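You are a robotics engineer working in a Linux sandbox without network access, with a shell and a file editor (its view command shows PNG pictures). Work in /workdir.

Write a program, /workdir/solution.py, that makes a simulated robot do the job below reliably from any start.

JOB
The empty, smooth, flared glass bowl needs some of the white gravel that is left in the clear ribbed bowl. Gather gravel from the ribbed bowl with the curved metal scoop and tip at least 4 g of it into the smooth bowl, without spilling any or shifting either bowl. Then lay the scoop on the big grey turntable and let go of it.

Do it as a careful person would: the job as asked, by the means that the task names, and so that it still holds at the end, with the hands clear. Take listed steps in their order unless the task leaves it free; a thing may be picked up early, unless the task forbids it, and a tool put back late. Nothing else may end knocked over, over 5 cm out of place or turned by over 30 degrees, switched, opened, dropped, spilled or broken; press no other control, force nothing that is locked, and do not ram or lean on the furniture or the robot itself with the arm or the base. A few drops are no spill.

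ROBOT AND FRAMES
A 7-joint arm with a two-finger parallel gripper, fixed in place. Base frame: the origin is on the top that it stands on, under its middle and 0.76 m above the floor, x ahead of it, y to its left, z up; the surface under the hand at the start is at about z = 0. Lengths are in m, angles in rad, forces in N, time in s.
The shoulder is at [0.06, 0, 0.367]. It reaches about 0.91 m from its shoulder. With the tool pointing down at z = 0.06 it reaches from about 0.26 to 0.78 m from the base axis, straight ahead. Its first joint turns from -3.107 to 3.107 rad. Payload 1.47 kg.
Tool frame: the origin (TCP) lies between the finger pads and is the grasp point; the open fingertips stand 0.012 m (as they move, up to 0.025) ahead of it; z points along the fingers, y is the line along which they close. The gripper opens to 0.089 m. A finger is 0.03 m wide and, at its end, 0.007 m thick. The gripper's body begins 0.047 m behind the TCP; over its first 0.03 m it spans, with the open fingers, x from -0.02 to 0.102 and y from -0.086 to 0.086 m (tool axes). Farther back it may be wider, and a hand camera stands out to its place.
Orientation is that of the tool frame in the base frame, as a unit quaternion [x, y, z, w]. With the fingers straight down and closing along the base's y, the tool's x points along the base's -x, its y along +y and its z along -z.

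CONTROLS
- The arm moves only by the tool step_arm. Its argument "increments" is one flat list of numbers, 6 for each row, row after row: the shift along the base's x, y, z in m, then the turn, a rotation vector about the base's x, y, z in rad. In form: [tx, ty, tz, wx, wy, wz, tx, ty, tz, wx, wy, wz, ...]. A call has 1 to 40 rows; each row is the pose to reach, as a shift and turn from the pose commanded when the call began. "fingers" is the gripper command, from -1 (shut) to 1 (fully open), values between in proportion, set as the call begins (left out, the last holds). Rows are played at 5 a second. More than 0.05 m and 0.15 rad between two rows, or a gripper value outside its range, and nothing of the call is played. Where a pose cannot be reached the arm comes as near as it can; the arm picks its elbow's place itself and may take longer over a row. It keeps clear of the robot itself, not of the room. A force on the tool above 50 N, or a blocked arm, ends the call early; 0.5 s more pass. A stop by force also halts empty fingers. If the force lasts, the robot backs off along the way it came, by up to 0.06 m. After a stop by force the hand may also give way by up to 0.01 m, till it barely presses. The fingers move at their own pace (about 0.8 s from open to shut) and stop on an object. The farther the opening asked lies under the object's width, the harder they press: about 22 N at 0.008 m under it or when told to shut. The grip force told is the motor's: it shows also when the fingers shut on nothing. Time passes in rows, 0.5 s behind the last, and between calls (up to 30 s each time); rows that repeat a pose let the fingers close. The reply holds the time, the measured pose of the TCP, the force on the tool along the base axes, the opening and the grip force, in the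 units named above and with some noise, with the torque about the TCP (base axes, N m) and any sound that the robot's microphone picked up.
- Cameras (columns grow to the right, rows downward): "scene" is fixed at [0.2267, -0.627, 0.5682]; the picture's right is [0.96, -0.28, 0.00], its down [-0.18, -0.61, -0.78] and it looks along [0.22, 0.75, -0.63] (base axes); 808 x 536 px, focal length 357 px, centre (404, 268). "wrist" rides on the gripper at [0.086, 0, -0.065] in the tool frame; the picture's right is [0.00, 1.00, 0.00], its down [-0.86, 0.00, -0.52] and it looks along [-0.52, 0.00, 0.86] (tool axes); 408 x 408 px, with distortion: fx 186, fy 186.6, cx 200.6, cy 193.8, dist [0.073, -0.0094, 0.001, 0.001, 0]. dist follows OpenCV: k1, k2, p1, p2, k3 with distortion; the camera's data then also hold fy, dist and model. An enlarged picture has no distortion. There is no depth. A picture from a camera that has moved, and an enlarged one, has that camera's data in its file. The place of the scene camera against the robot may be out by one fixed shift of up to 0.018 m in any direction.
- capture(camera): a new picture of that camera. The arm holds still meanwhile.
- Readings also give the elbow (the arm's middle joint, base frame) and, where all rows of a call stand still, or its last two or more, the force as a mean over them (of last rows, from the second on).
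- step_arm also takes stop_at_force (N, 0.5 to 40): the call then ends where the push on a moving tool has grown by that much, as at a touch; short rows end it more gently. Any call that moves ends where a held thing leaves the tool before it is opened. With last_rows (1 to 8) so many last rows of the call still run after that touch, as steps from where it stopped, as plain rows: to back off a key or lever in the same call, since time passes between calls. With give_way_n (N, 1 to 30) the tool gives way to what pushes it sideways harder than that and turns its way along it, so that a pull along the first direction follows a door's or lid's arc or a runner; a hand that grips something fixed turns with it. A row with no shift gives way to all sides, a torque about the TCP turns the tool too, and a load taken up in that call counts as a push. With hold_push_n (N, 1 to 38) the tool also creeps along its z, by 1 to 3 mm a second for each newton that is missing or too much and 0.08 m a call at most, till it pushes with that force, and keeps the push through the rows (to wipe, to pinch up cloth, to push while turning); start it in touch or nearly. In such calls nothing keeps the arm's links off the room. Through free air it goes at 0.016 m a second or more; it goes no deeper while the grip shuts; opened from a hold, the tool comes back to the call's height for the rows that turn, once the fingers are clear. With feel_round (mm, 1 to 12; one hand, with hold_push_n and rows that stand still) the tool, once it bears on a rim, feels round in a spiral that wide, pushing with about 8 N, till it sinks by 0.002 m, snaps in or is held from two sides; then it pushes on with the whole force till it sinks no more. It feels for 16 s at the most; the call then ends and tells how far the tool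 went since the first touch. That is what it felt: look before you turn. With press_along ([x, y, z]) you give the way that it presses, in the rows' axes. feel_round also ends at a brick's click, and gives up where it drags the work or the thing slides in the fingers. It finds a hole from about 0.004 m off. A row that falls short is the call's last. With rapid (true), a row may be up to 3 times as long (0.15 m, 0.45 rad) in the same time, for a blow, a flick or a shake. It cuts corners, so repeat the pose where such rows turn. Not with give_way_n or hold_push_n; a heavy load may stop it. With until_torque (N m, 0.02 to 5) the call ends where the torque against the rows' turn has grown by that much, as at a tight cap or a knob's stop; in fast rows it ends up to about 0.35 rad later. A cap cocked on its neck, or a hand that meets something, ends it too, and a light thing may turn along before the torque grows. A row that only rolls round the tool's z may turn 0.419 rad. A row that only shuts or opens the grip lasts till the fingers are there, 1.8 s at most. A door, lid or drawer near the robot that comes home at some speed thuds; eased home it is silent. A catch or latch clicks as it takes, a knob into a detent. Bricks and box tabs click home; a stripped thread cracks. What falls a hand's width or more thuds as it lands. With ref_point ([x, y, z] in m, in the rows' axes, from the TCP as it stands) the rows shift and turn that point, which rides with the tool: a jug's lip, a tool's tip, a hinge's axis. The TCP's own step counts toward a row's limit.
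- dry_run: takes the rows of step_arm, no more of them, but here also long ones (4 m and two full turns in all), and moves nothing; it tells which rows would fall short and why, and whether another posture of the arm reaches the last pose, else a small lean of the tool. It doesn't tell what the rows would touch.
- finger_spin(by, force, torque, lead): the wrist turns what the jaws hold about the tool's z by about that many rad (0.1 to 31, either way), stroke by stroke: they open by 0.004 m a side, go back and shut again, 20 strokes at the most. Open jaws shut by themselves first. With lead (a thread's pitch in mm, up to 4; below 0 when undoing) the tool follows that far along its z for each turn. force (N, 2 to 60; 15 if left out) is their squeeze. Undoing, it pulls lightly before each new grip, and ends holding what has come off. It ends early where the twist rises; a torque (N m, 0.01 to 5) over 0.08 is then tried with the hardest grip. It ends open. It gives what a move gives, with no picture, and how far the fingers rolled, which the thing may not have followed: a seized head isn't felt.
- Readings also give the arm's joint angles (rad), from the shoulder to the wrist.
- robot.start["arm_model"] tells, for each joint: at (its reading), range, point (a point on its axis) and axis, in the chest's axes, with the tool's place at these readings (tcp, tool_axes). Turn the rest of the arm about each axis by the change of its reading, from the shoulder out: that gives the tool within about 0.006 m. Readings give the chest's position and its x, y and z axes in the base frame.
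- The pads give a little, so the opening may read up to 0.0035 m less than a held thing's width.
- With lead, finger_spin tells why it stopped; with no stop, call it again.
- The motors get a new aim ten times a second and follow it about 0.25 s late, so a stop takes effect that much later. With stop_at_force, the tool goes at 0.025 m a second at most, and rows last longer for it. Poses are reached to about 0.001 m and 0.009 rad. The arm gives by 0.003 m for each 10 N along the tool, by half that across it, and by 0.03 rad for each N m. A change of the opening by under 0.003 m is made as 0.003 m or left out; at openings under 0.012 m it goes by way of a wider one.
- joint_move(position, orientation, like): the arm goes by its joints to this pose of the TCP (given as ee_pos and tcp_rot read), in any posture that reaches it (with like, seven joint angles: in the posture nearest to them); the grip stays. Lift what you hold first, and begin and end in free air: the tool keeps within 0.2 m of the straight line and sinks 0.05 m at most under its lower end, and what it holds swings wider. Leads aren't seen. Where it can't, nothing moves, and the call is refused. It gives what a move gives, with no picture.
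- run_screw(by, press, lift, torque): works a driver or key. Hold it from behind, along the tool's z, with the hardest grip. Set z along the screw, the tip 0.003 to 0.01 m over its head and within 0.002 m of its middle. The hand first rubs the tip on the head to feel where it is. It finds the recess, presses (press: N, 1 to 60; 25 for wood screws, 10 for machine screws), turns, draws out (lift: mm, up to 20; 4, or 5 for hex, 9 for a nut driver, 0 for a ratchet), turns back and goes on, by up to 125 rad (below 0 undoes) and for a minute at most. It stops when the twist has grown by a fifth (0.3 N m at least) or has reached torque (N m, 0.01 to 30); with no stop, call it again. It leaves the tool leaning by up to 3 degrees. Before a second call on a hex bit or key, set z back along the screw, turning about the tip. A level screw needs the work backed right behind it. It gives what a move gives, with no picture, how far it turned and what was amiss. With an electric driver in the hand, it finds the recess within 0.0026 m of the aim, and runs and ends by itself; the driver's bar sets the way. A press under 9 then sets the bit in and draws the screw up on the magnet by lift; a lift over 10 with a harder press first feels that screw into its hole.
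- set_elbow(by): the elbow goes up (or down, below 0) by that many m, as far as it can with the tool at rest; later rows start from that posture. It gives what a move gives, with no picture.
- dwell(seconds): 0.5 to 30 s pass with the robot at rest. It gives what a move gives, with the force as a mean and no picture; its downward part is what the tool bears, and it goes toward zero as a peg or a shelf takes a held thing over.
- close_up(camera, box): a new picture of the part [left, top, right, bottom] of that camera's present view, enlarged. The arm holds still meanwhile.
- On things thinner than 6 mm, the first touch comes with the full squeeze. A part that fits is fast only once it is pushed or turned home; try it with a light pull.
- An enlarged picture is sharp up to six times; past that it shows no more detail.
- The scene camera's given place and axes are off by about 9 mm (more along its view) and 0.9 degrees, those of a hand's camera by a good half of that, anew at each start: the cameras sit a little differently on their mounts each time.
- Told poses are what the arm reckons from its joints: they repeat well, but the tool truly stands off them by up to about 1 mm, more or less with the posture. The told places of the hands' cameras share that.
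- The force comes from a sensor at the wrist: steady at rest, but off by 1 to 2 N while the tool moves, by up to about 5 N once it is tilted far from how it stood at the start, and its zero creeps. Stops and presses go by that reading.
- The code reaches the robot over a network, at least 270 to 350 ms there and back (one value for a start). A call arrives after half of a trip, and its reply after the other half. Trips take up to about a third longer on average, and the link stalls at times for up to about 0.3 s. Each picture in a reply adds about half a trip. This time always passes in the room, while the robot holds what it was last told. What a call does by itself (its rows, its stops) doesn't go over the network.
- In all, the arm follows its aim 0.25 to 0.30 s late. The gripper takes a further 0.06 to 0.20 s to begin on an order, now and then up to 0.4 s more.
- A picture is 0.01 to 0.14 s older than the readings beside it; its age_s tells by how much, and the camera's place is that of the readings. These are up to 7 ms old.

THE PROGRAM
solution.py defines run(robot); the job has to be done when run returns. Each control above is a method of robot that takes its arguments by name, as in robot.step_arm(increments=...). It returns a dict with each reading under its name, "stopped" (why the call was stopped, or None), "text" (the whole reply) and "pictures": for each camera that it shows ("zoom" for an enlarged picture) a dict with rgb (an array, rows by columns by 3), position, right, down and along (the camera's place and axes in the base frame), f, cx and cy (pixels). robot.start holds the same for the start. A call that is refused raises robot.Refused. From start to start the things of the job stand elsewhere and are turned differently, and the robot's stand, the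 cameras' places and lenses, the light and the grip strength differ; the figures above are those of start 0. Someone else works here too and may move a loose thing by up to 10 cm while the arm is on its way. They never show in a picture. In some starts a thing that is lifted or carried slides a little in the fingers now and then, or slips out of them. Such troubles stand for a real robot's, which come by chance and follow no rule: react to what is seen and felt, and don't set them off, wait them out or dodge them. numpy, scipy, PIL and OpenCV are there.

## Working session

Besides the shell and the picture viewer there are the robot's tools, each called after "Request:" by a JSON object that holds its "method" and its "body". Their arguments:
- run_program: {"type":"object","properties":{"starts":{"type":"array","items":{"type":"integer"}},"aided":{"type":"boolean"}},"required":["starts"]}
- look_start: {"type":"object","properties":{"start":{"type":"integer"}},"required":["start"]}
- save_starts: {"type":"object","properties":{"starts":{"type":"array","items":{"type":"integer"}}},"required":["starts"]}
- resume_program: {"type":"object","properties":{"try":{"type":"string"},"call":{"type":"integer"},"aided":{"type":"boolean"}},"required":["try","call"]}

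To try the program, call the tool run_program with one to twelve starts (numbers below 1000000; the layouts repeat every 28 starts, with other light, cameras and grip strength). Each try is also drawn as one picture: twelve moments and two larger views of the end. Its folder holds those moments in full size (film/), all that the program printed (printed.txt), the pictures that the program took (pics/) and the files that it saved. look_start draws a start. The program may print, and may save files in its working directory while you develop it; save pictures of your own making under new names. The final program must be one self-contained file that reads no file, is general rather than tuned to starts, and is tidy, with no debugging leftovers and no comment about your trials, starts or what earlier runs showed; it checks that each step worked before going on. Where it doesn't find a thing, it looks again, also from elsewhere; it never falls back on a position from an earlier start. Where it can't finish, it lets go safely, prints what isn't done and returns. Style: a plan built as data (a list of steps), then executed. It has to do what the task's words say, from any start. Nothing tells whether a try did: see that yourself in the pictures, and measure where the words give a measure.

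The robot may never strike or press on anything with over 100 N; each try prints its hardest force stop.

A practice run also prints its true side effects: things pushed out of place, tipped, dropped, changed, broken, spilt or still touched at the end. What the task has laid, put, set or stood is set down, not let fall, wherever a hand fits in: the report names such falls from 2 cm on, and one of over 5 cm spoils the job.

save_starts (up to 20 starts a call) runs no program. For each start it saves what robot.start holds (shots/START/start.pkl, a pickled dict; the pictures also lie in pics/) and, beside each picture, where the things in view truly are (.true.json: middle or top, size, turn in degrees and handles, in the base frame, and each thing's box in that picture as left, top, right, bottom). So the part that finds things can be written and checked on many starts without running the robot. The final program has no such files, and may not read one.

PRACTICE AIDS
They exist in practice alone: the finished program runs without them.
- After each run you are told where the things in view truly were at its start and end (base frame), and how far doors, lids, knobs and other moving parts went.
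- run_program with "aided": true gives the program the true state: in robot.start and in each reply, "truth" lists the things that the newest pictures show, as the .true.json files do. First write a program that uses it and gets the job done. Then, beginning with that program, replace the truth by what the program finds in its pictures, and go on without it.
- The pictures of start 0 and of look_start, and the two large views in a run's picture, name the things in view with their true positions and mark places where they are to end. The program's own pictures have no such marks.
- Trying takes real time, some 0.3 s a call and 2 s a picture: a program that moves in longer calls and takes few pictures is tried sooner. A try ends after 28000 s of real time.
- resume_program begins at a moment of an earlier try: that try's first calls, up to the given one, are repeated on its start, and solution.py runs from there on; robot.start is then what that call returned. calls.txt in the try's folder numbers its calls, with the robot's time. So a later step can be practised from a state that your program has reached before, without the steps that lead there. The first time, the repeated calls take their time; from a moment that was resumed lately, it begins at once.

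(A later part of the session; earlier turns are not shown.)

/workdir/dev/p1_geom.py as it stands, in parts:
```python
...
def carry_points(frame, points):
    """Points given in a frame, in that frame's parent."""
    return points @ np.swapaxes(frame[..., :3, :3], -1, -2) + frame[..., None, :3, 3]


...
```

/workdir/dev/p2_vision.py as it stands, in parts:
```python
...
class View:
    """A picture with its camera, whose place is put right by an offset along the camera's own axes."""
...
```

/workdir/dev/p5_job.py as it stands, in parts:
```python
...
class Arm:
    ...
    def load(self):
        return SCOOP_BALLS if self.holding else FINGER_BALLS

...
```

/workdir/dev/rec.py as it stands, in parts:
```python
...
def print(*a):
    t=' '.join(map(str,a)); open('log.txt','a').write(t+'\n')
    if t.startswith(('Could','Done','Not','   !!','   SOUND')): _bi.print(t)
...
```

```bash
cd /workdir; cat dev/p2_vision.py; cat dev/rec.py dev/lg.sh dev/build.sh dev/lib.py
```

```text
# ---------------------------------------------------------------- pictures

WRIST_CAMERA = np.array([0.086, 0, -0.065])
WRIST_MOUNT = pose(turn(1, rad(-31.14)) @ turn(2, rad(90)), WRIST_CAMERA)


def edge_field(grey, smooth, faint):
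    """Edge directions as doubled angles, so that both sides of a line agree; edges below faint count less."""
    grey = cv2.GaussianBlur(grey, (0, 0), 0.7)
    gx, gy = (cv2.Sobel(grey, cv2.CV_32F, dx, 1 - dx, scale=1 / 8) for dx in (1, 0))
    tensor = cv2.GaussianBlur(np.dstack([gx * gx - gy * gy, 2 * gx * gy, gx * gx + gy * gy]), (0, 0), smooth)
    return tensor[..., :2] / (tensor[..., 2:] + faint ** 2)


def doubled_normals(tangents):
    x, y = tangents[..., 0], tangents[..., 1]
    return np.stack([y * y - x * x, -2 * x * y], -1) / (x * x + y * y + 1e-18)[..., None]


def sample(image, pixels):
    pixels = pixels.astype(np.float32) - 0.5
    return cv2.remap(image, pixels[..., 0], pixels[..., 1], cv2.INTER_LINEAR)


def pieces(corners, step):
    """A line through the corners, cut into short pieces: an array of their two ends."""
    corners = np.asarray(corners, float)
    along = np.r_[0, np.cumsum(np.linalg.norm(np.diff(corners, axis=0), axis=1))]
    cuts = np.linspace(0, along[-1], max(1, round(along[-1] / step)) + 1)
    points = np.stack([np.interp(cuts, along, corners[:, i]) for i in range(3)], 1)
    return np.stack([points[:-1], points[1:]], 1)


def box(xs, ys, zs):
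    return np.array([[x, y, z] for x in xs for y in ys for z in zs])


def mirrored(outline):
    return np.concatenate([outline, outline[:, ::-1] * [1, -1, 1]])


def climb(score, first, spread, rounds=7, tries=250):
    """The best numbers near the first ones, by drawing ever closer round the best so far."""
    random = np.random.default_rng(0)
    best, shape = np.array(first, float), np.diag(np.square(spread))
    for _ in range(rounds):
        trials = np.vstack([best, random.multivariate_normal(best, shape, tries, method="eigh")])
        ranked = trials[np.argsort(-score(trials))[:tries // 10]]
        best = ranked[0]
        shape = 0.15 * shape + 0.85 * (ranked - best).T @ (ranked - best) / len(ranked)
    return best


class View:
    """A picture with its camera, whose place is put right by an offset along the camera's own axes."""

    def __init__(self, picture, offset=(0, 0, 0)):
        self.rgb = np.asarray(picture["rgb"])
        self.axes = np.array([picture["right"], picture["down"], picture["along"]])
        self.position = picture["position"] + np.asarray(offset) @ self.axes
        self.tool = pose(self.axes.T, picture["position"]) @ np.linalg.inv(WRIST_MOUNT)
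        self.focal = np.array([picture["f"], picture.get("fy", picture["f"])])
        self.zoom = self.focal[0] / 186
        self.centre = np.array([picture["cx"], picture["cy"]])
        self.lens = picture.get("dist", np.zeros(5))
        self.grey = np.log(self.rgb.mean(2, dtype=np.float32) + 20)
        self.clear = np.ones(self.grey.shape, np.float32)

    def pixels(self, points):
        local = (points - self.position) @ self.axes.T
        x, y = (np.clip(local[..., i] / np.maximum(local[..., 2], 1e-3), -1.6, 1.6) for i in (0, 1))
        k1, k2, p1, p2, k3 = self.lens
        r = x * x + y * y
        grow = 1 + r * (k1 + r * (k2 + r * k3))
        bent = [x * grow + 2 * p1 * x * y + p2 * (r + 2 * x * x), y * grow + p1 * (r + 2 * y * y) + 2 * p2 * x * y]
        return np.stack(bent, -1) * self.focal + self.centre

    def pixel_size(self, point):
        return max((point - self.position) @ self.axes[2], 0.05) / self.focal[0]

    def hide(self, points):
        """Leave out the part of the picture that a solid with these corners covers."""
        hull = cv2.convexHull(np.round(self.pixels(points)).astype(np.int32))
        cv2.fillConvexPoly(self.clear, hull, 0)
        cv2.polylines(self.clear, [hull], True, 0, int(round(self.focal[0] / 25)))

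    def hide_hand(self, gap):
        tip = 0.025 - 0.013 * (gap / OPEN) ** 2
        for side in (-1, 1):
            for ys, zs in (((0, 0.011), (tip - 0.04, tip)), ((-0.004, 0.04), (-0.06, tip - 0.04))):
                self.hide(carry_points(self.tool, box((-0.015, 0.015), side * (gap / 2 + np.array(ys)), zs)))
        self.hide(carry_points(self.tool, box((-0.02, 0.027), (-0.09, 0.09), (-0.08, -0.046))))

    def flat(self, image, middle, height, reach, step):
        """The image as seen straight down on a level plane: columns go with x and rows with y."""
        ticks = np.arange(-int(reach / step), int(reach / step) + 1) * step
        x, y = np.meshgrid(middle[0] + ticks, middle[1] + ticks)
        return sample(image, self.pixels(np.dstack([x, y, np.full_like(x, height)])))

    def agreement(self, field, outlines, least=0.6):
        """How well the edges follow each outline, from 0 to 1; less if under the least share of it is in sight."""
        ends = self.pixels(outlines)
        middles = ends.mean(-2)
        seen = sample(self.clear, middles)
        match = (sample(field, middles) * doubled_normals(ends[..., 1, :] - ends[..., 0, :])).sum(-1)
        return (match * seen).sum(-1) / np.maximum(seen.sum(-1), least * seen.shape[-1])

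    def share_seen(self, outline):
        return sample(self.clear, self.pixels(outline.mean(-2)[None])).mean()

    def search(self, outline, azimuths, middle, reach, least, count):
        """The best few places (x, y, azimuth) within reach for a nearly level outline."""
        height, size = outline[..., 2].mean(), np.linalg.norm(outline[..., :2], axis=-1).max()
        step = max(self.pixel_size(np.r_[middle, height]), 0.001)
        clear = self.flat(self.clear, middle, height, reach + size, step)
        field = edge_field(self.flat(self.grey, middle, height, reach + size, step), 0.003 / step, 0.006)
        clear = cv2.erode(clear, np.ones((7, 7)))
        thin = max(1, int(0.0035 / step))
        first = len(clear) // 2 % thin
        layers = np.dstack([field * clear[..., None], clear])[first::thin, first::thin]
        step, half, best, way = step * thin, int(size / (step * thin)) + 2, -1.0, 0.0
        for azimuth in azimuths:
            turned = (outline @ turn(2, azimuth).T)[..., :2]
            column, row = np.round(turned.mean(1) / step).astype(int).T + half
            stamp = np.zeros((2 * half + 1, 2 * half + 1, 3), np.float32)
            np.add.at(stamp, (row, column), np.c_[doubled_normals(turned[:, 1] - turned[:, 0]), np.ones(len(row))])
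            a, b, seen = (cv2.filter2D(layers[..., i], -1, stamp[..., i], borderType=cv2.BORDER_CONSTANT) for i in range(3))
            score = (a + b) / np.maximum(seen, least * len(outline))
            best, way = np.maximum(best, score), np.where(score > best, azimuth, way)
        row, column = np.nonzero(best == cv2.dilate(best, np.ones((7, 7))))
        shifts = (np.c_[column, row] - len(best) // 2) * step
        order = [i for i in np.argsort(-best[row, column]) if np.linalg.norm(shifts[i]) <= reach]
        return [np.r_[middle + shifts[i], way[row[i], column[i]]] for i in order[:count]]

    def settle(self, outlines_of, first, spread, least):
        """The numbers near the first ones whose outline lies best on the edges, and its agreement."""
        best = first
        for smooth, faint, share in ((2.5 * np.sqrt(self.zoom), 0.012, 1.0), (0.9, 0.03, 0.35)):
            field = edge_field(self.grey, smooth, faint)
            best = climb(lambda trials: self.agreement(field, outlines_of(trials), least), best, share * np.array(spread))
        return best, self.agreement(edge_field(self.grey, 1.3, 0.005), outlines_of(best[None]), least)[0]


def camera_offset(picture):
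    """How far the hand's camera sits from its told place, from the outlines of the open fingers."""
    corners = np.array([[0.015, 0.007, 0], [0.015, 0.007, 0.012], [0.015, 0, 0.012], [-0.015, 0, 0.012], [-0.015, 0, -0.022]])
    finger = pieces(corners + [0, 0.0457, 0], 0.002)
    view = View(picture)
    outline = carry_points(view.tool, mirrored(finger))
    shade = np.clip(view.grey, np.log(55), np.log(150))

    def contrast(offsets, width):
        ends = view.pixels(outline - (offsets @ view.axes)[:, None, None])
        along = ends[..., 1, :] - ends[..., 0, :]
        out = along[..., ::-1] * [-1, 1] / np.linalg.norm(along, axis=-1, keepdims=True) * width
        soft = cv2.GaussianBlur(shade, (0, 0), 0.7 * width)
        return (sample(soft, ends.mean(-2) + out) - sample(soft, ends.mean(-2) - out)).mean(-1)

    offset = climb(partial(contrast, width=4), np.zeros(3), [0.005, 0.005, 0.007])
    return climb(partial(contrast, width=1.3), offset, [0.0015, 0.0015, 0.002])


# ---------------------------------------------------------------- finding things

# Edges of the scoop about its handle's axis: the rim of the blade, and the sides of the handle.
# The crosswise edges are cut finer, so that they weigh as much as the lengthwise ones and mere stripes don't agree.
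BLADE_EDGES = mirrored(np.concatenate([
    pieces([[-0.0202, 0, 0.008], [-0.0202, 0.0353, 0.008]], 0.003),
    pieces([[-0.0202, 0.0353, 0.008], [0.03, 0.037, 0.0103], [0.06, 0.0373, 0.0066], [0.08, 0.0363, -0.0007]], 0.007),
    pieces([[0.08, 0.0363, -0.0007], [0.094, 0.031, -0.0074], [0.1075, 0.012, -0.014], [0.1107, 0, -0.018]], 0.004)]))
HANDLE_EDGES = mirrored(np.concatenate([
    pieces([[-0.027, 0.007, 0], [-0.05, 0.007, 0], [-0.08, 0.0098, 0], [-0.1, 0.0095, 0]], 0.007),
    pieces([[-0.1, 0.0095, 0], [-0.1065, 0.007, 0], [-0.1095, 0, 0]], 0.004)]))
BLADE_FLOOR = np.array([[-0.0202, 0.03, -0.012], [-0.0202, 0, -0.025], [-0.0202, -0.03, -0.012]])
LIP_FROM_AXIS = pose(np.eye(3), SCOOP_LIP - [0, 0, HANDLE_HEIGHT])
BLADE_BOX = [110, 60, 290, 240]


def rolled(angle):
    return pose(turn(0, angle), np.zeros(3))


def edges_of(thing, floor, trials):
    """The edges of a thing that rests at (x, y, azimuth, roll) on a top of this height."""
    if thing is SCOOP:
        axis = pose(turn(2, trials[:, 2]), np.c_[trials[:, :2], np.full(len(trials), floor + HANDLE_HEIGHT)])[:, None]
        return np.concatenate([carry_points(axis @ rolled(trials[:, None, 3]), BLADE_EDGES),
                               carry_points(axis, HANDLE_EDGES)], 1)
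    ring = np.c_[thing.radius * heading(np.linspace(0, 2 * np.pi, 73)), np.full(73, thing.height)]
    return np.stack([ring[:-1], ring[1:]], 1) + np.c_[trials[:, :2], np.zeros(len(trials))][:, None, None]


def outline_at(thing, place, floor=0.0):
    return edges_of(thing, floor, np.pad(place, (0, 4 - len(place)))[None])[0]


def colourless(view, place, floor):
    """Whether the picture shows grey, white or bare metal round a place, as it does on all things of the job."""
    rgb = view.flat(view.rgb, place, floor + 0.03, 0.025, 0.002).astype(float)
    return np.median(np.ptp(rgb, axis=2) / (rgb.max(2) + 20)) < 0.2


def locate(view, thing, middle, reach, least, floor=0.0):
    """Likely places of a thing, each with its agreement, the best first. The scoop's place includes its azimuth."""
    if thing is SCOOP:
        azimuths, spread, numbers = rad(np.arange(0, 360, 6)), [0.007, 0.007, 0.06, 0.12], 3
    else:
        azimuths, spread, numbers = [0.0], [0.003, 0.003], 2
    rough = view.search(outline_at(thing, np.zeros(2), floor), azimuths, middle, reach, least, count=5)
    found = [view.settle(partial(edges_of, thing, floor), np.r_[first, 0][:len(spread)], spread, least) for first in rough]
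    apart = []
    for place, agreement in sorted(found, key=lambda one: -one[1]):
        if colourless(view, place, floor) and all(np.linalg.norm(place[:2] - other[:2]) > 0.03 for other, _ in apart):
            apart.append((place[:numbers], agreement))
    return apart


def graininess(view, place):
    """How grainy the middle of a round thing looks; not a number if it is out of sight."""
    grey, clear = (view.flat(image, place, 0.03, 0.06, 0.002) for image in (view.grey, view.clear))
    clear = cv2.erode(clear, np.ones((9, 9))) > 0.99
    grain = np.abs(cv2.GaussianBlur(grey, (0, 0), 0.6) - cv2.GaussianBlur(grey, (0, 0), 2.5))
    return np.median(grain[clear]) if clear.mean() > 0.25 else np.nan


def grain_fits(view, thing, place):
    return not thing.grain or thing.grain[0] <= graininess(view, place) < thing.grain[1]


def axis_in_tool(trials):
    """The handle's axis in the tool frame, for a scoop that has slid by (ahead, left, droop, yaw, roll) in the grip."""
    pivot = np.array([-0.08, 0, 0])
    swing = turn(2, trials[:, 3]) @ turn(1, trials[:, 2])
    slide = pose(swing, pivot - swing @ pivot + np.c_[trials[:, :2], np.zeros(len(trials))])
    return np.linalg.inv(LIP_FROM_AXIS @ WORKING_GRIP) @ slide @ rolled(trials[:, 4])


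def find_slide(view):
    """How the scoop has slid in the working grip, and the agreement."""
    def edges(trials):
        return carry_points((view.tool @ axis_in_tool(trials))[:, None], BLADE_EDGES)
    found = [view.settle(edges, [0, 0, droop, 0, roll], [0.003, 0.001, 0.04, 0.025, 0.12], 0.6)
             for droop in (0, 0.12) for roll in (-0.25, 0, 0.25)]
    return max(found, key=lambda one: one[1])


def find_pebbles(view, middle, reach):
    """Where round outlines of a pebble's size show, on the plane through the middle that faces the camera."""
    step, ring = 0.0004, np.arange(-16, 17)
    sight = (middle - view.position) / np.linalg.norm(middle - view.position)
    across = np.cross(view.axes[1], sight) / np.linalg.norm(np.cross(view.axes[1], sight))
    ticks = np.arange(-reach, reach, step)
    points = middle + ticks[None, :, None] * across + ticks[:, None, None] * np.cross(sight, across)
    pixels = view.pixels(points)
    field = edge_field(sample(view.grey, pixels), 1.0, 0.008) * cv2.erode(sample(view.clear, pixels), np.ones((7, 7)))[..., None]
    x, y = np.meshgrid(ring, ring)
    weight = np.exp(-0.5 * (np.hypot(x, y) - PEBBLE_RADIUS / step) ** 2)
    stamp = doubled_normals(np.dstack([-y, x])) * (weight / weight.sum())[..., None]
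    score = sum(cv2.filter2D(field[..., i], -1, stamp[..., i]) for i in (0, 1))
    peaks = score == cv2.dilate(score, cv2.getStructuringElement(cv2.MORPH_ELLIPSE, (29, 29)))
    return points[peaks & (score > 0.45)]


class Eyes:
    """What the hand's camera tells from where it is."""

    def __init__(self, arm):
        self.arm = arm
        pictures = arm.robot.start["pictures"]
        self.scene_camera = np.array(pictures["scene"]["position"])
        self.size = np.array(np.shape(pictures["wrist"]["rgb"])[1::-1])
        self.offset = camera_offset(pictures["wrist"])
        self.slide = np.zeros(5)

    def view(self, part=None):
        """A new picture, or an enlarged part of it, with the hand left out."""
        if part is None:
            picture = self.arm.robot.capture(camera="wrist")["pictures"]["wrist"]
        else:
            picture = self.arm.robot.close_up(camera="wrist", box=part)["pictures"]["zoom"]
        view = View(picture, self.offset)
        view.hide_hand(self.arm.reading["finger_gap"])
        return view

    def axis(self, view):
        return view.tool @ axis_in_tool(self.slide[None])[0]

    def table_view(self, part=None):
        """The same, with a held scoop left out too."""
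        view = self.view(part)
        if self.arm.holding:
            for points in (np.vstack([BLADE_EDGES[:, 0], BLADE_FLOOR]), HANDLE_EDGES[:, 0]):
                view.hide(carry_points(self.axis(view), points))
        return view

    def close_view(self, view, middle, reach):
        """An enlarged picture of what a view shows round a point."""
        pixels = view.pixels(middle + np.c_[reach * heading(AZIMUTHS), np.zeros(len(AZIMUTHS))])
        half = int(np.clip(np.ptp(pixels, axis=0).max() / 2, 34, self.size.min() / 2))
        centre = np.clip((pixels.min(0) + pixels.max(0)) / 2, half, self.size - half).astype(int)
        return self.table_view(np.r_[centre - half, centre + half].tolist())

    def identify(self, view, thing, floor_at):
        """A thing's likeliest place anywhere in a view, and its agreement with an enlarged picture of that place."""
        least = 0.5 if self.arm.holding else 0.75
        best = (None, 0.0)
        for guess, agreement in locate(view, thing, view.position[:2], 0.6, least)[:3]:
            if best[1] < thing.sure and agreement > 0.75 * thing.sure and grain_fits(view, thing, guess):
                floor = floor_at(guess) if thing is SCOOP else 0.0
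                close = self.close_view(view, np.r_[guess[:2], floor + thing.height], thing.radius + 0.035)
                found = [one for one in locate(close, thing, guess[:2], 0.04, least, floor) if grain_fits(close, thing, one[0])]
                best = max([best, *found], key=lambda one: one[1])
        return best

    def follow(self, view, thing, before, least, floor):
        """The place of a thing near where it was, of which a part may be hidden; None if it isn't seen."""
        found = [(agreement + 0.1 * (np.linalg.norm(place[:2] - before[:2]) < 0.02), place)
                 for place, agreement in locate(view, thing, before[:2], 0.13, least, floor)
                 if agreement > thing.near]
        return max(found, key=lambda one: one[0], default=(0, None))[1]

    def study_blade(self):
        """Measure how the scoop sits in the grip; the number of pebbles that show in it, or None if it isn't seen."""
        view = self.view(BLADE_BOX)
        slide, agreement = find_slide(view)
        if agreement < 0.45:
            return None
        self.slide = slide
        rim = cv2.convexHull(view.pixels(carry_points(self.axis(view), BLADE_EDGES[:, 0])).astype(np.float32))
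        pebbles = find_pebbles(view, carry_points(self.axis(view), np.array([[0.085, 0, -0.015]]))[0], 0.06)
        return sum(cv2.pointPolygonTest(rim, pixel.tolist(), True) > 2 for pixel in view.pixels(pebbles))

    def count_pebbles(self, view, bowl):
        """How many pebbles show on the floor of the smooth bowl."""
        middle = np.r_[bowl, 0.012]
        pebbles = find_pebbles(self.close_view(view, middle, 0.065), middle, 0.06)
        return int((np.linalg.norm(pebbles - middle, axis=1) < 0.047).sum())


# ---- development recorder
import pickle as _pk, time as _tm, builtins as _bi
def print(*a):
    t=' '.join(map(str,a)); open('log.txt','a').write(t+'\n')
    if t.startswith(('Could','Done','Not','   !!','   SOUND')): _bi.print(t)
_NAMES={RIBBED:'ribbed bowl',FLARED:'flared bowl',TURNTABLE:'turntable',SCOOP:'metal scoop'}
class _Proxy:
    def __init__(s,r):
        s.r=r; s.start=r.start; s.Refused=r.Refused; s.n=0; s.known={}; s.tag='start'; s.job=None; s.t=0; s.keep(r.start)
    def keep(s,r):
        for t in r.get('truth') or []:
            o=s.known.get(t['name']); s.known[t['name']]=t
            if o and t['name'] in('ribbed bowl','flared bowl','turntable'):
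                d=np.linalg.norm(np.subtract(o.get('centre',o.get('top')),t.get('centre',t.get('top'))))
                if d>.004: print('   !! %s moved %d mm at t=%s'%(t['name'],d*1e3,r.get('time_s')))
        if r.get('pictures'):
            s.n+=1; d={k:v for k,v in r.items() if k!='truth'}; d['known']=dict(s.known); d['tag']=s.tag
            if s.job: d.update(gap=s.job.arm.reading['finger_gap'],holding=bool(s.job.arm.holding),slide=s.job.eyes.slide,offset=s.job.eyes.offset,places={t.name:p for t,p in s.job.places.items()})
            _pk.dump(d,open(f'{s.n:03d}_{s.tag}.pkl','wb'))
        if r.get('stopped'): print('   stop:',str(r['stopped'])[11:50],r.get('contact_force'),'z',r['ee_pos'][2],'scoopz',s.known.get('metal scoop',{}).get('centre',[0]*3)[2],'t',r.get('time_s'))
        if any(w in r.get('text','') for w in('thud','sound','heard','clatter')) and s.tag!='start': print('   SOUND',[l[:150] for l in r['text'].split('\n') if any(w in l for w in('thud','sound','heard','clatter'))])
        s.t=r.get('time_s',s.t); return r
    def __getattr__(s,k):
        f=getattr(s.r,k); return lambda **kw: s.keep(f(**kw))
    def true(s,th):
        t=s.known.get(_NAMES[th])
        if not t: return None
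        if th is SCOOP: az=wrap(rad(t['yaw'])+np.pi); return np.r_[np.array(t['handles'][0][:2])+0.0655*heading(az),az]
        return np.array(t.get('centre',t.get('top'))[:2])
_P=[None]
def _err(th,p):
    t=_P[0].true(th)
    return '%s'%np.round(p,3) if t is None else '%d'%(np.linalg.norm(p[:2]-t[:2])*1e3)+('/%d'%np.degrees(wrap(p[2]-t[2])) if th is SCOOP else '')
_locate=locate
def locate(view,thing,middle,reach,least,floor=0.0):
    F=_locate(view,thing,middle,reach,least,floor)
    print('      #%d %s r%.2f'%(_P[0].n,thing.name[:6],reach),' '.join('[%s a%.2f v%.2f%s]'%(_err(thing,p),a,view.share_seen(outline_at(thing,p,floor)),' g%.3f'%graininess(view,p) if thing.grain else '') for p,a in F[:3]))
    return F
_find_slide=find_slide
def find_slide(view):
    s,a=_find_slide(view); print('      #%d slide'%_P[0].n,(s*[1e3,1e3,57.3,57.3,57.3]).round(1),'a%.2f'%a,'gap',_P[0].job.arm.reading['finger_gap']); return s,a
def _spy(cls,name):
    f=getattr(cls,name)
    def g(*a,**k):
        r=f(*a,**k); print('      %s ->'%name,r); return r
    setattr(cls,name,g)
_spy(Eyes,'study_blade'); _spy(Eyes,'count_pebbles')
_init=Job.__init__
def _i(self,robot): _init(self,robot); robot.job=self
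Job.__init__=_i
_close=Arm.close
def _c(self,hold):
    try: _close(self,hold)
    finally: print('      close',[i for i,h in enumerate(TURNING_HOLDS) if h is hold],self.reading['finger_gap'])
Arm.close=_c
_begin=Job.begin
def _b(self,routes):
    r=_begin(self,routes)
    if _P[0].tag in('gather','tip'): print('      route ease %.2f'%r.ease,[np.degrees(l[min(2,len(l)-1),3:]).round().tolist() for l in r.legs])
    return r
Job.begin=_b
def _wrapstep(st):
    def act(job):
        _P[0].tag=st.action.__name__.replace('_',''); print('%s t=%s'%(_P[0].tag,_P[0].t)); st.action(job)
    return Step(st.aim,act,st.needed)
PLAN=[_wrapstep(s) for s in PLAN]; GIVING_UP=[_wrapstep(s) for s in GIVING_UP]
_run=run
def run(robot):
    _P[0]=_Proxy(robot); _run(_P[0]); print('end t=',_P[0].t)
#!/bin/bash
# compact log: skip the survey's details
for r in "$@"; do echo "== $r"; awk '/^findthings/{s=1;print;next} /^[a-z]/{s=0} !s' runs/$r/log.txt | sed -E 's/^ +//; s/\] \[[^]]*\] \[[^]]*\]$/]/' | tr '\n' '|' | sed 's/|\([a-z]* t=\)/\n\1/g'; echo; done
#!/bin/bash
cd /workdir/dev; cat p1_geom.py p3_plan.py p4_legs.py p2_vision.py p5_job.py "$@" > ../solution.py; python3 -m py_compile ../solution.py && wc -l ../solution.py
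import sys; sys.path.insert(0,'dev'); from data import *
exec(''.join(open(f'dev/{n}.py').read() for n in ('p1_geom','p3_plan','p4_legs','p2_vision','p5_job')))
NAMES={RIBBED:'ribbed bowl',FLARED:'flared bowl',TURNTABLE:'turntable',SCOOP:'metal scoop'}
def tr(d,th):
    t=d['known'].get(NAMES[th])
    if not t: return None
    if th is SCOOP: az=rad(t['yaw'])+np.pi; return np.r_[np.array(t['handles'][0][:2])+.0655*heading(az),az]
    return np.array(t.get('centre',t.get('top'))[:2])
def rec(run,n):
    f=glob.glob(f'runs/{run}/{n:03d}_*.pkl')[0]; d=pickle.load(open(f,'rb')); d['file']=f; d['pic']=d['pictures'].get('zoom') or d['pictures'].get('wrist'); return d
def view(d):
    v=View(d['pic'],d['offset']); v.hide_hand(d['gap'])
    if d['holding']:
        ax=v.tool@axis_in_tool(d['slide'][None])[0]
        for p in (np.vstack([BLADE_EDGES[:,0],BLADE_FLOOR]),HANDLE_EDGES[:,0]): v.hide(carry_points(ax,p))
    return v
def masked(v):
    im=v.rgb.copy(); im[v.clear<.5]=im[v.clear<.5]//2+np.array([110,0,0],np.uint8); return im
```

```bash
cd /workdir; dev/lg.sh 018_start49 018_start52 | cut -c1-900 | head -70
```

```text
== 018_start49
findthings t=0.0
presentscoop t=9.2|#7 scoop r0.13 [0/0 a0.89 v0.63]|#8 scoop r0.13 [0/0 a0.80 v0.61]|close [1] 0.0219
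takescoop t=45.6|#9 scoop r0.13 [1/0 a0.84 v1.00]|#10 scoop r0.13 [1/1 a0.86 v1.00]|close [] 0.0216|#11 slide [ -0.6  -0.2  -0.8   1.4 -12.1] a0.92 gap 0.0216|study_blade -> 0|stop: row 6: the held thing left the tool; th [-0.5, 0.0, -0.2] z 0.1999 scoopz 0.021 t 68.4|Could not take the scoop: the scoop has left the fingers.
findthings t=73.3
presentscoop t=76.7
takescoop t=76.7|#14 scoop r0.13 [0/0 a0.84 v1.00]|#15 scoop r0.13 [1/1 a0.86 v1.00]|close [] 0.0216|#16 slide [-0.5  0.5 -0.8 -1.8 16.3] a0.92 gap 0.0216|study_blade -> 0|stop: row 6: the held thing left the tool; th [-0.3, 0.2, -0.4] z 0.2 scoopz 0.024 t 104.8|Could not take the scoop: the scoop has left the fingers.
findthings t=109.3
presentscoop t=112.8|#19 scoop r0.13 [1/0 a0.88 v0.63]|#20 scoop r0.13 [0/0 a0.85 v0.61]|close [1] 0.0219
takescoop t=141.4|#21 scoop r0.13 [1/0 a0.81 v1.00]|#22 scoop r0.13 [0/1 a0.80 v1.00]|close [] 0.0213|#23 slide [-0.8  0.8 -0.9 -2.7 17. ] a0.88 gap 0.0216|study_blade -> 0
gather t=163.9|route ease 1.14 [[-15.0, 42.0, -50.0], [-15.0, -4.0, 0.0], [-9.0, 23.0, 39.0]]|#24 slide [-1.6  1.   2.1 -2.8 17.5] a0.90 gap 0.0216|study_blade -> 0|#25 ribbed r0.13 [4 a0.85 v0.40 gnan]|route ease 0.83 [[-16.0, 42.0, -50.0], [-56.0, -4.0, 0.0], [-62.0, 45.0, 0.0]]|#26 ribbed r0.13 [2 a0.90 v0.64 g0.148]|#27 slide [-1.8  0.6  2.  -2.5 17.5] a0.80 gap 0.0216|study_blade -> 7
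tip t=200.4|route ease 1.00 [[4.0, -4.0, 0.0], [4.0, 23.0, 39.0]]|#28 slide [-4.4 -0.4 16.1 -1.4 19.1] a0.77 gap 0.0172|study_blade -> 5|#29 smooth r0.13 [1 a0.67 v0.65]|route ease 0.84 [[6.0, 37.0, 26.0]]|#30 smooth r0.13 [2 a0.69 v0.69]|#31 slide [-4.9  0.5 15.1 -2.6 24.4] a0.70 gap 0.016|study_blade -> 0
measure t=229.3|#32 smooth r0.13 [2 a0.96 v0.69]|count_pebbles -> 14
layscoop t=232.2|stop: ing left the tool; the commanded pose i [0.4, -6.7, 2.3] z 0.3804 scoopz 0.027 t 235.2|SOUND ['heard: thud']|Could not lay the scoop on the turntable: the scoop has left the fingers.
findthings t=239.4
presentscoop t=364.4
takescoop t=364.4|Could not take the scoop: there is no clear way.
findthings t=372.3
findthings t=527.6
presentscoop t=643.4
takescoop t=643.4|Could not take the scoop: there is no clear way.
findthings t=650.2
findthings t=806.0
presentscoop t=929.3
takescoop t=929.3|Could not take the scoop: there is no clear way.
findthings t=935.8
findthings t=1088.8
findthings t=1231.1
presentscoop t=1345.6
takescoop t=1345.6|Could not take the scoop: there is no clear way.
findthings t=1353.0
end t= 1499.0|
== 018_start52
findthings t=0.0
presentscoop t=7.6
takescoop t=7.6|#7 scoop r0.13 [2/0 a0.80 v1.00]|#8 scoop r0.13 [2/0 a0.81 v1.00]|close [] 0.0216|#9 slide [-3.1  2.9  2.8  0.5 -9.8] a0.78 gap 0.0203|study_blade -> 0
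gather t=40.0|route ease 0.95 [[30.0, 42.0, 50.0], [-10.0, -4.0, 0.0], [-16.0, 37.0, -26.0]]|#10 slide [-3.5 -3.9  5.8  0.6 -6.4] a0.73 gap 0.016|study_blade -> 0|#11 ribbed r0.13 [4 a0.79 v0.53 gnan]|route ease 1.00 [[30.0, 42.0, 50.0], [-10.0, -4.0, 0.0], [-15.0, 37.0, -26.0]]|#12 ribbed r0.13 [2 a0.91 v0.67 g0.139]|#13 slide [-4.9  0.4  6.9 -3.9 -8.5] a0.58 gap 0.0157|study_blade -> 2
tip t=75.2|route ease 0.68 [[-14.0, -4.0, 0.0], [-20.0, 37.0, -26.0]]|stop: row 20: the held thing left the tool; t [-0.1, -0.3, -0.3] z 0.1808 scoopz 0.052 t 81.0|Could not tip the gravel into the smooth bowl: the scoop has left the fingers.
findthings t=85.8
presentscoop t=89.6
takescoop t=89.6|#16 scoop r0.13 [2/2 a0.85 v1.00]|#17 scoop r0.13 [2/2 a0.82 v1.00]|close [] 0.0221|#18 slide [-0.2  0.3 -1.5 -1.9 16.6] a0.90 gap 0.0221|study_blade -> 1
gather t=117.2|route ease 0.99 [[-15.0, 42.0, -50.0], [-15.0, -4.0, 0.0], [-21.0, 37.0, -26.0]]|#19 slide [-5.4  4.   0.3 -0.4 20.3] a0.64 gap 0.0192|study_blade -> 4|#20 ribbed r0.13 [7 a0.84 v0.37 gnan]|route ease 0.75 [[-14.0, 42.0, -50.0], [-14.0, -4.0, 0.0], [-20.0, 37.0, -26.0]]|#21 ribbed r0.13 [1 a0.92 v0.56 g0.158]|#22 slide [-4.7 -1.4  9.6 -0.9 17.7] a0.53 gap 0.0173|study_blade -> 15
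tip t=150.6|route ease 0.98 [[-18.0, -4.0, 0.0], [-24.0, 37.0, -26.0]]|stop: row 17: the held thing left the tool; t [0.1, -0.2, -0.1] z 0.1805 scoopz 0.087 t 156.0|Could not tip the gravel into the smooth bowl: the scoop has left the fingers.
findthings t=160.8
findthings t=237.5
findthings t=317.7
findthings t=396.4
findthings t=475.6
findthings t=567.1
findthings t=657.2
findthings t=741.0
findthings t=823.4
findthings t=904.7
end t= 983.4|
```

```bash
cd /workdir; ls runs/018_start49 | head -30; ls runs/018_start49/film; cut -c1-260 runs/018_start49/calls.txt | head -120
```

```text
001_start.pkl
002_findthings.pkl
003_findthings.pkl
004_findthings.pkl
005_findthings.pkl
006_findthings.pkl
007_presentscoop.pkl
008_presentscoop.pkl
009_takescoop.pkl
010_takescoop.pkl
011_takescoop.pkl
012_findthings.pkl
013_findthings.pkl
014_takescoop.pkl
015_takescoop.pkl
016_takescoop.pkl
017_findthings.pkl
018_findthings.pkl
019_presentscoop.pkl
020_presentscoop.pkl
021_takescoop.pkl
022_takescoop.pkl
023_takescoop.pkl
024_gather.pkl
025_gather.pkl
026_gather.pkl
027_gather.pkl
028_tip.pkl
029_tip.pkl
030_tip.pkl
00_0s.png
01_47s.png
02_83s.png
03_140s.png
04_232s.png
05_358s.png
06_501s.png
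07_685s.png
08_856s.png
09_1058s.png
10_1236s.png
11_1499s.png
1 1.7 s step_arm
2 3.6 s joint_move
3 5.5 s joint_move
4 7.4 s joint_move
5 9.2 s joint_move
6 9.6 s capture
7 10.6 s close_up
8 11.8 s close_up
9 12.9 s close_up
10 16.5 s close_up
11 21.7 s joint_move
12 23.8 s joint_move
13 25.9 s joint_move
14 26.3 s capture
15 30.4 s step_arm
16 30.8 s capture
17 34.6 s step_arm
18 36.3 s step_arm
19 40.7 s step_arm
20 42.2 s step_arm
21 43.9 s step_arm
22 45.6 s step_arm
23 47.4 s joint_move
24 49.5 s joint_move
25 49.9 s capture
26 53.9 s step_arm
27 54.2 s capture
28 57.8 s step_arm
29 59.3 s step_arm
30 60.9 s step_arm
31 62.2 s step_arm
32 63.7 s step_arm
33 65.2 s step_arm
34 65.6 s close_up
35 68.4 s step_arm
36 70.2 s step_arm
37 71.8 s step_arm
38 73.3 s step_arm
39 75.0 s joint_move
40 76.7 s joint_move
41 77.0 s capture
42 81.0 s close_up
43 83.5 s joint_move
44 85.3 s joint_move
45 85.7 s capture
46 89.7 s step_arm
47 90.1 s capture
48 93.7 s step_arm
49 95.5 s step_arm
50 97.1 s step_arm
51 98.3 s step_arm
52 99.9 s step_arm
53 101.5 s step_arm
54 101.9 s close_up
55 104.8 s step_arm
56 106.5 s step_arm
57 107.8 s step_arm
58 109.3 s step_arm
59 111.1 s joint_move
60 112.8 s joint_move
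61 113.2 s capture
62 117.2 s close_up
63 121.9 s joint_move
64 123.8 s joint_move
65 124.2 s capture
66 128.2 s step_arm
67 128.6 s capture
68 132.2 s step_arm
69 133.7 s step_arm
70 136.6 s step_arm
71 138.1 s step_arm
72 139.6 s step_arm
73 141.4 s step_arm
74 143.3 s joint_move
75 145.1 s joint_move
76 145.4 s capture
77 149.4 s step_arm
78 149.8 s capture
79 153.3 s step_arm
80 154.8 s step_arm
81 156.3 s step_arm
82 157.7 s step_arm
83 159.2 s step_arm
84 160.7 s step_arm
85 161.1 s close_up
86 163.9 s step_arm
87 166.6 s joint_move
88 169.0 s joint_move
89 171.2 s joint_move
90 173.3 s joint_move
91 173.6 s close_up
92 174.8 s capture
93 180.5 s step_arm
94 180.8 s capture
95 184.1 s step_arm
96 186.8 s step_arm
97 189.9 s step_arm
98 192.3 s step_arm
99 195.7 s step_arm
100 200.4 s step_arm
101 200.8 s close_up
102 207.5 s step_arm
103 207.8 s close_up
104 209.1 s capture
105 214.3 s step_arm
106 214.8 s capture
107 218.7 s step_arm
108 224.3 s step_arm
109 226.2 s dwell
110 226.6 s close_up
111 229.3 s step_arm
112 232.2 s joint_move
113 232.6 s capture
114 233.5 s close_up
115 235.2 s joint_move
116 237.7 s step_arm
117 239.4 s step_arm
118 241.1 s joint_move
119 241.5 s capture
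120 245.2 s close_up
```

```bash
cd /workdir; ls runs/018_start49 | grep -v pkl; cat runs/018_start49/printed.txt | head -30; grep -n "stop" runs/018_start*/log.txt | cut -c1-220
```

```text
calls.txt
film
film.png
log.txt
pics
printed.txt
solution.py
Could not take the scoop: the scoop has left the fingers.
Could not take the scoop: the scoop has left the fingers.
   SOUND ['heard: thud']
Could not lay the scoop on the turntable: the scoop has left the fingers.
Could not take the scoop: there is no clear way.
Could not find the things: not seen: scoop.
Could not take the scoop: there is no clear way.
Could not find the things: not seen: scoop.
Could not take the scoop: there is no clear way.
Could not find the things: not seen: scoop.
Could not find the things: not seen: scoop.
Could not take the scoop: there is no clear way.
Could not find the things: not seen: scoop.
Not done: the scoop has not been seen to lie on the turntable.
runs/018_start44/log.txt:57:   stop: row 10: the force on the tool changed b [-1.0, 0.2, -0.7] z 0.055 scoopz 0.048 t 212.4
runs/018_start45/log.txt:48:   stop: row 11: the force on the tool changed b [-0.3, -1.9, -0.8] z 0.054 scoopz 0.048 t 157.5
runs/018_start46/log.txt:49:   stop: row 10: the force on the tool changed b [-0.4, -0.7, 0.2] z 0.061 scoopz 0.049 t 162.1
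runs/018_start47/log.txt:42:   stop: row 11: the force on the tool changed b [-0.9, 0.1, -0.3] z 0.054 scoopz 0.048 t 124.0
runs/018_start48/log.txt:44:   stop: row 10: the force on the tool changed b [-0.6, 0.0, -2.2] z 0.0543 scoopz 0.047 t 133.1
runs/018_start49/log.txt:20:   stop: row 6: the held thing left the tool; th [-0.5, 0.0, -0.2] z 0.1999 scoopz 0.021 t 68.4
runs/018_start49/log.txt:32:   stop: row 6: the held thing left the tool; th [-0.3, 0.2, -0.4] z 0.2 scoopz 0.024 t 104.8
runs/018_start49/log.txt:69:   stop: ing left the tool; the commanded pose i [0.4, -6.7, 2.3] z 0.3804 scoopz 0.027 t 235.2
runs/018_start50/log.txt:44:   stop: row 11: the force on the tool changed b [-2.7, -0.9, 1.6] z 0.0545 scoopz 0.047 t 131.3
runs/018_start51/log.txt:44:   stop: row 11: the force on the tool changed b [-0.4, -1.9, -0.9] z 0.056 scoopz 0.048 t 134.1
runs/018_start52/log.txt:28:   stop: row 20: the held thing left the tool; t [-0.1, -0.3, -0.3] z 0.1808 scoopz 0.052 t 81.0
runs/018_start52/log.txt:51:   stop: row 17: the held thing left the tool; t [0.1, -0.2, -0.1] z 0.1805 scoopz 0.087 t 156.0
runs/018_start53/log.txt:50:   stop: row 11: the force on the tool changed b [0.5, -0.5, -0.2] z 0.0537 scoopz 0.049 t 104.0
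runs/018_start54/log.txt:48:   stop: row 11: the force on the tool changed b [0.7, 0.2, 0.5] z 0.0541 scoopz 0.047 t 142.5
runs/018_start55/log.txt:50:   stop: row 11: the force on the tool changed b [0.1, -0.2, 0.0] z 0.053 scoopz 0.048 t 106.3
```

View /workdir/runs/018_start49/film.png

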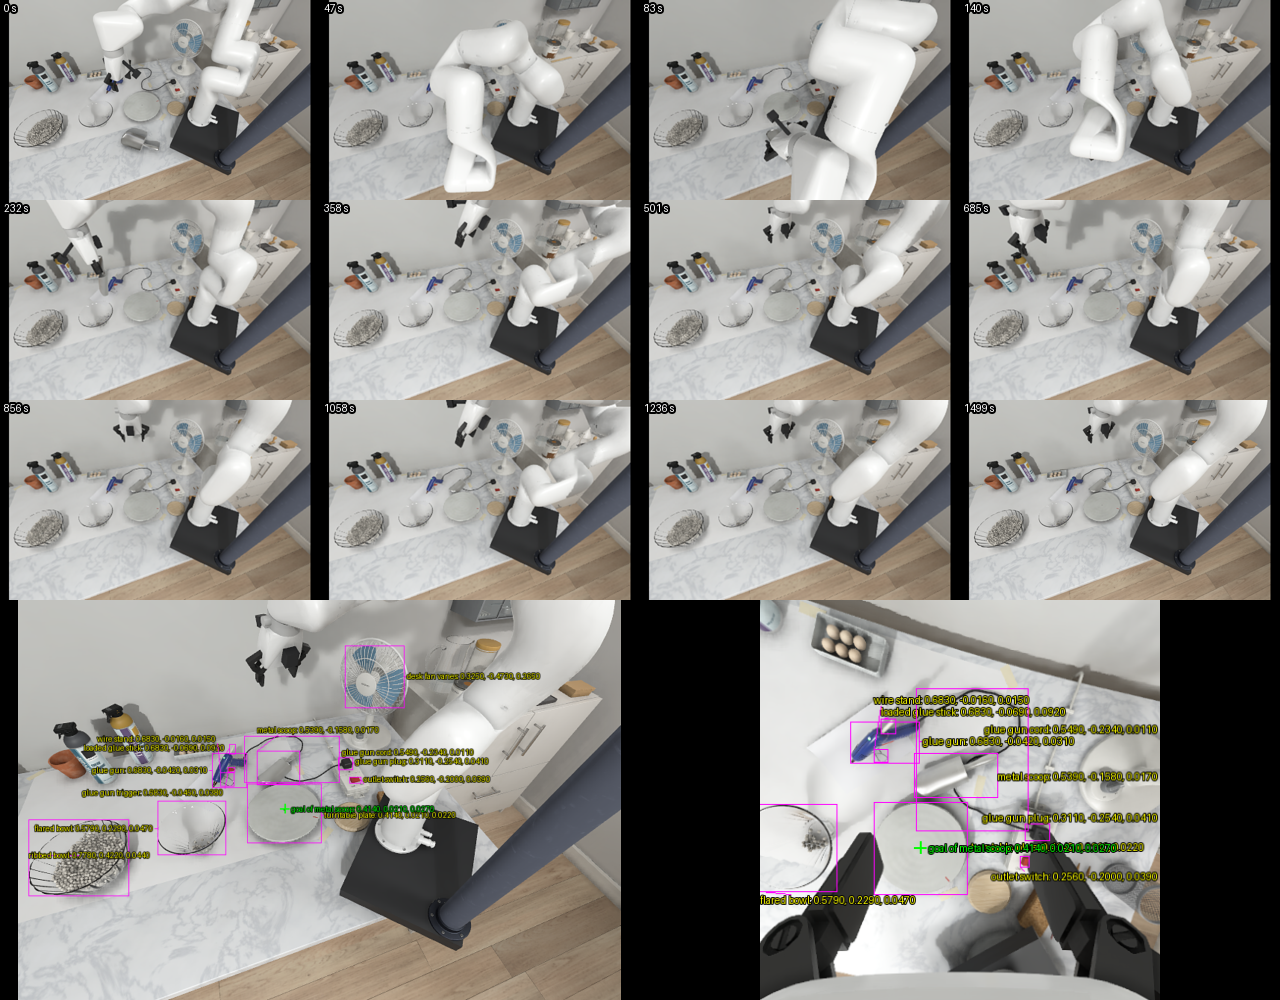

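```bash
cd /workdir; cat > dev/t_slide.py <<'E'
import sys; sys.path.insert(0,'dev'); from lib import *
np.set_printoptions(precision=1,suppress=True,linewidth=200)
for run in sys.argv[1:]:
    print('==',run)
    for f in sorted(glob.glob(f'runs/{run}/*.pkl')):
        d=pickle.load(open(f,'rb'))
        if not d.get('holding'): continue
        pic=d['pictures'].get('zoom') or d['pictures'].get('wrist')
        T=View(pic).tool; t=d['known']['metal scoop']; I=np.linalg.inv(T)
        h=carry_points(I,np.array([t['handles'][0][:3]]))[0]; c=carry_points(I,np.array([t['centre']]))[0]
        g=I[:3,:3]@[0,0,-1]
        print(f.split('/')[-1],'t',d.get('time_s'),'gap',d['gap'],'handle',h*1e3,'centre',c*1e3,'g',g)
E
python3 dev/t_slide.py 018_start49 018_start52; python3 - <<'E'
import pickle,glob
d=pickle.load(open(glob.glob('/workdir/runs/018_start52/009*')[0],'rb')); print(d['known']['metal scoop']); print(d['text'][:1500])
E
```

```text
== 018_start49
011_takescoop.pkl t None gap 0.0216 handle [-9.2  0.  -7.4] centre [20.2 -3.1 51.5] g [-0.9 -0.   0.5]
016_takescoop.pkl t None gap 0.0216 handle [-8.9 -0.2 -6.9] centre [21.7 -1.  51.8] g [-0.9 -0.   0.5]
023_takescoop.pkl t None gap 0.0216 handle [-9.1 -0.6 -6.5] centre [21.9 -0.4 51.5] g [-0.9  0.   0.5]
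024_gather.pkl t None gap 0.0216 handle [-11.1   0.2  -6.4] centre [17.5  0.3 53.1] g [-0.8 -0.3  0.4]
025_gather.pkl t None gap 0.0216 handle [-10.6  -0.3  -6.2] centre [17.6  0.1 52.4] g [-0.8 -0.3  0.4]
026_gather.pkl t None gap 0.0216 handle [-9.4 -0.1 -6.8] centre [17.9 -0.4 52.2] g [-0.3  0.6  0.8]
027_gather.pkl t None gap 0.0216 handle [-11.   -0.2  -6.1] centre [17.  -0.2 52.5] g [-0.9 -0.3  0.4]
028_tip.pkl t None gap 0.0172 handle [-18.8   0.3  -4.7] centre [-4.9 -1.2 59.4] g [-0.9 -0.3  0.4]
029_tip.pkl t None gap 0.0172 handle [-19.2   0.1  -4.5] centre [-4.5 -1.1 59.2] g [-0.9 -0.3  0.4]
030_tip.pkl t None gap 0.0172 handle [-18.9   1.1  -4.5] centre [-5.  -0.4 59.4] g [-0.4 -0.6  0.7]
031_tip.pkl t None gap 0.016 handle [-20.5   0.7  -3.9] centre [-4.5  0.1 60.2] g [ 0.8 -0.2  0.5]
032_measure.pkl t None gap 0.016 handle [-21.6   1.2  -3.6] centre [-5.   0.6 60.2] g [0.1 0.  1. ]
033_measure.pkl t None gap 0.016 handle [-21.5   1.2  -3.6] centre [-4.9  0.6 60.2] g [0.1 0.  1. ]
== 018_start52
009_takescoop.pkl t None gap 0.0203 handle [-21.5  -0.9  -0.4] centre [ 7.7 -3.1 58.2] g [-0.9  0.   0.5]
010_gather.pkl t None gap 0.016 handle [-22.   -0.4   0.4] centre [ 4.1 -1.3 61.4] g [-0.9  0.2  0.4]
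011_gather.pkl t None gap 0.016 handle [-21.7   0.    1.3] centre [ 4.  -1.3 61.5] g [-0.9  0.2  0.4]
012_gather.pkl t None gap 0.016 handle [-22.4   0.5   0.5] centre [ 2.9 -0.2 60.8] g [-0.2 -0.6  0.7]
013_gather.pkl t None gap 0.0157 handle [-22.6  -2.3   1.3] centre [ 2.3  1.9 62.1] g [-0.9  0.1  0.3]
018_takescoop.pkl t None gap 0.0221 handle [-9.   0.3 -6.8] centre [22.5 -0.6 51.4] g [-0.9 -0.   0.5]
019_gather.pkl t None gap 0.0192 handle [-15.2   0.1  -4.5] centre [ 2.5 -0.8 59.4] g [-0.8 -0.3  0.4]
020_gather.pkl t None gap 0.0192 handle [-15.1   0.3  -4.8] centre [ 2.3 -0.7 59.2] g [-0.8 -0.3  0.4]
021_gather.pkl t None gap 0.0192 handle [-14.8   0.2  -4.7] centre [ 2.2 -0.5 58.7] g [-0.3  0.5  0.8]
022_gather.pkl t None gap 0.0173 handle [-17.8   0.7  -4.5] centre [ 3.6 -0.9 58.2] g [-0.9 -0.3  0.4]
{'name': 'metal scoop', 'centre': [0.259, 0.277, 0.021], 'size': [0.219, 0.075, 0.041], 'yaw': 22.0, 'tilt': 1, 'foot_top_z': [-0.001, 0.042], 'handles': [[0.319, 0.303, 0.025]]}
2.31 times; it has an f, cx and cy of its own
```

```bash
cd /workdir; grep -h "slide" runs/01[5-8]_*/log.txt | awk '{print $NF}' | sort | uniq -c; for r in runs/01[5-8]_*; do echo $r $(grep -E "slide|close" $r/log.txt | awk '{print $NF}' | tr '\n' ' '); done
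```

```text
      1 0.0157
      2 0.016
      1 0.0172
      1 0.0173
      1 0.0192
      1 0.0196
      1 0.0203
      1 0.0204
      2 0.0211
      4 0.0212
      4 0.0213
     18 0.0215
     22 0.0216
      4 0.0218
     12 0.022
     14 0.0221
runs/015_start11
runs/015_start17
runs/015_start26
runs/015_start6
runs/016_start28
runs/016_start29
runs/016_start30
runs/016_start31
runs/016_start32
runs/016_start33
runs/016_start34
runs/016_start35
runs/016_start37
runs/016_start39
runs/016_start40
runs/016_start41
runs/017_start34 0.0215 0.0215 0.0215 0.0215 0.0215 0.0215 0.0215 0.0215
runs/017_start39 0.0221 0.0216 0.0216 0.0216 0.0216 0.0216 0.0216 0.0216
runs/017_start42 0.0221 0.0216 0.0216 0.0221 0.0221 0.0221 0.0221 0.0221
runs/017_start43 0.0216 0.0216 0.0212 0.0212 0.0212 0.0212 0.0204
runs/018_start44 0.0216 0.0216 0.022 0.022 0.022 0.022 0.022 0.022 0.022
runs/018_start45 0.0219 0.0216 0.0216 0.0216 0.0216 0.0216 0.0216 0.0216
runs/018_start46 0.0219 0.0216 0.0216 0.0213 0.0213 0.0213 0.0213 0.0196
runs/018_start47 0.0215 0.0215 0.0215 0.0215 0.0215 0.0215 0.0215
runs/018_start48 0.0221 0.0221 0.0221 0.0221 0.0221 0.0221 0.0221
runs/018_start49 0.0219 0.0216 0.0216 0.0216 0.0216 0.0219 0.0213 0.0216 0.0216 0.0216 0.0172 0.016
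runs/018_start50 0.0215 0.0215 0.0215 0.0215 0.0215 0.0215 0.0215
runs/018_start51 0.0218 0.0218 0.0218 0.0218 0.0218 0.0211 0.0211
runs/018_start52 0.0216 0.0203 0.016 0.0157 0.0221 0.0221 0.0192 0.0173
runs/018_start53 0.022 0.0216 0.0216 0.0216
runs/018_start54 0.022 0.022 0.022 0.022 0.022 0.022 0.022
runs/018_start55 0.0221 0.0221 0.0221 0.0221grep: runs/015_start11/log.txt: No such file or directory
grep: runs/015_start17/log.txt: No such file or directory
grep: runs/015_start26/log.txt: No such file or directory
grep: runs/015_start6/log.txt: No such file or directory
grep: runs/016_start28/log.txt: No such file or directory
grep: runs/016_start29/log.txt: No such file or directory
grep: runs/016_start30/log.txt: No such file or directory
grep: runs/016_start31/log.txt: No such file or directory
grep: runs/016_start32/log.txt: No such file or directory
grep: runs/016_start33/log.txt: No such file or directory
grep: runs/016_start34/log.txt: No such file or directory
grep: runs/016_start35/log.txt: No such file or directory
grep: runs/016_start37/log.txt: No such file or directory
grep: runs/016_start39/log.txt: No such file or directory
grep: runs/016_start40/log.txt: No such file or directory
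grep: runs/016_start41/log.txt: No such file or directory
```

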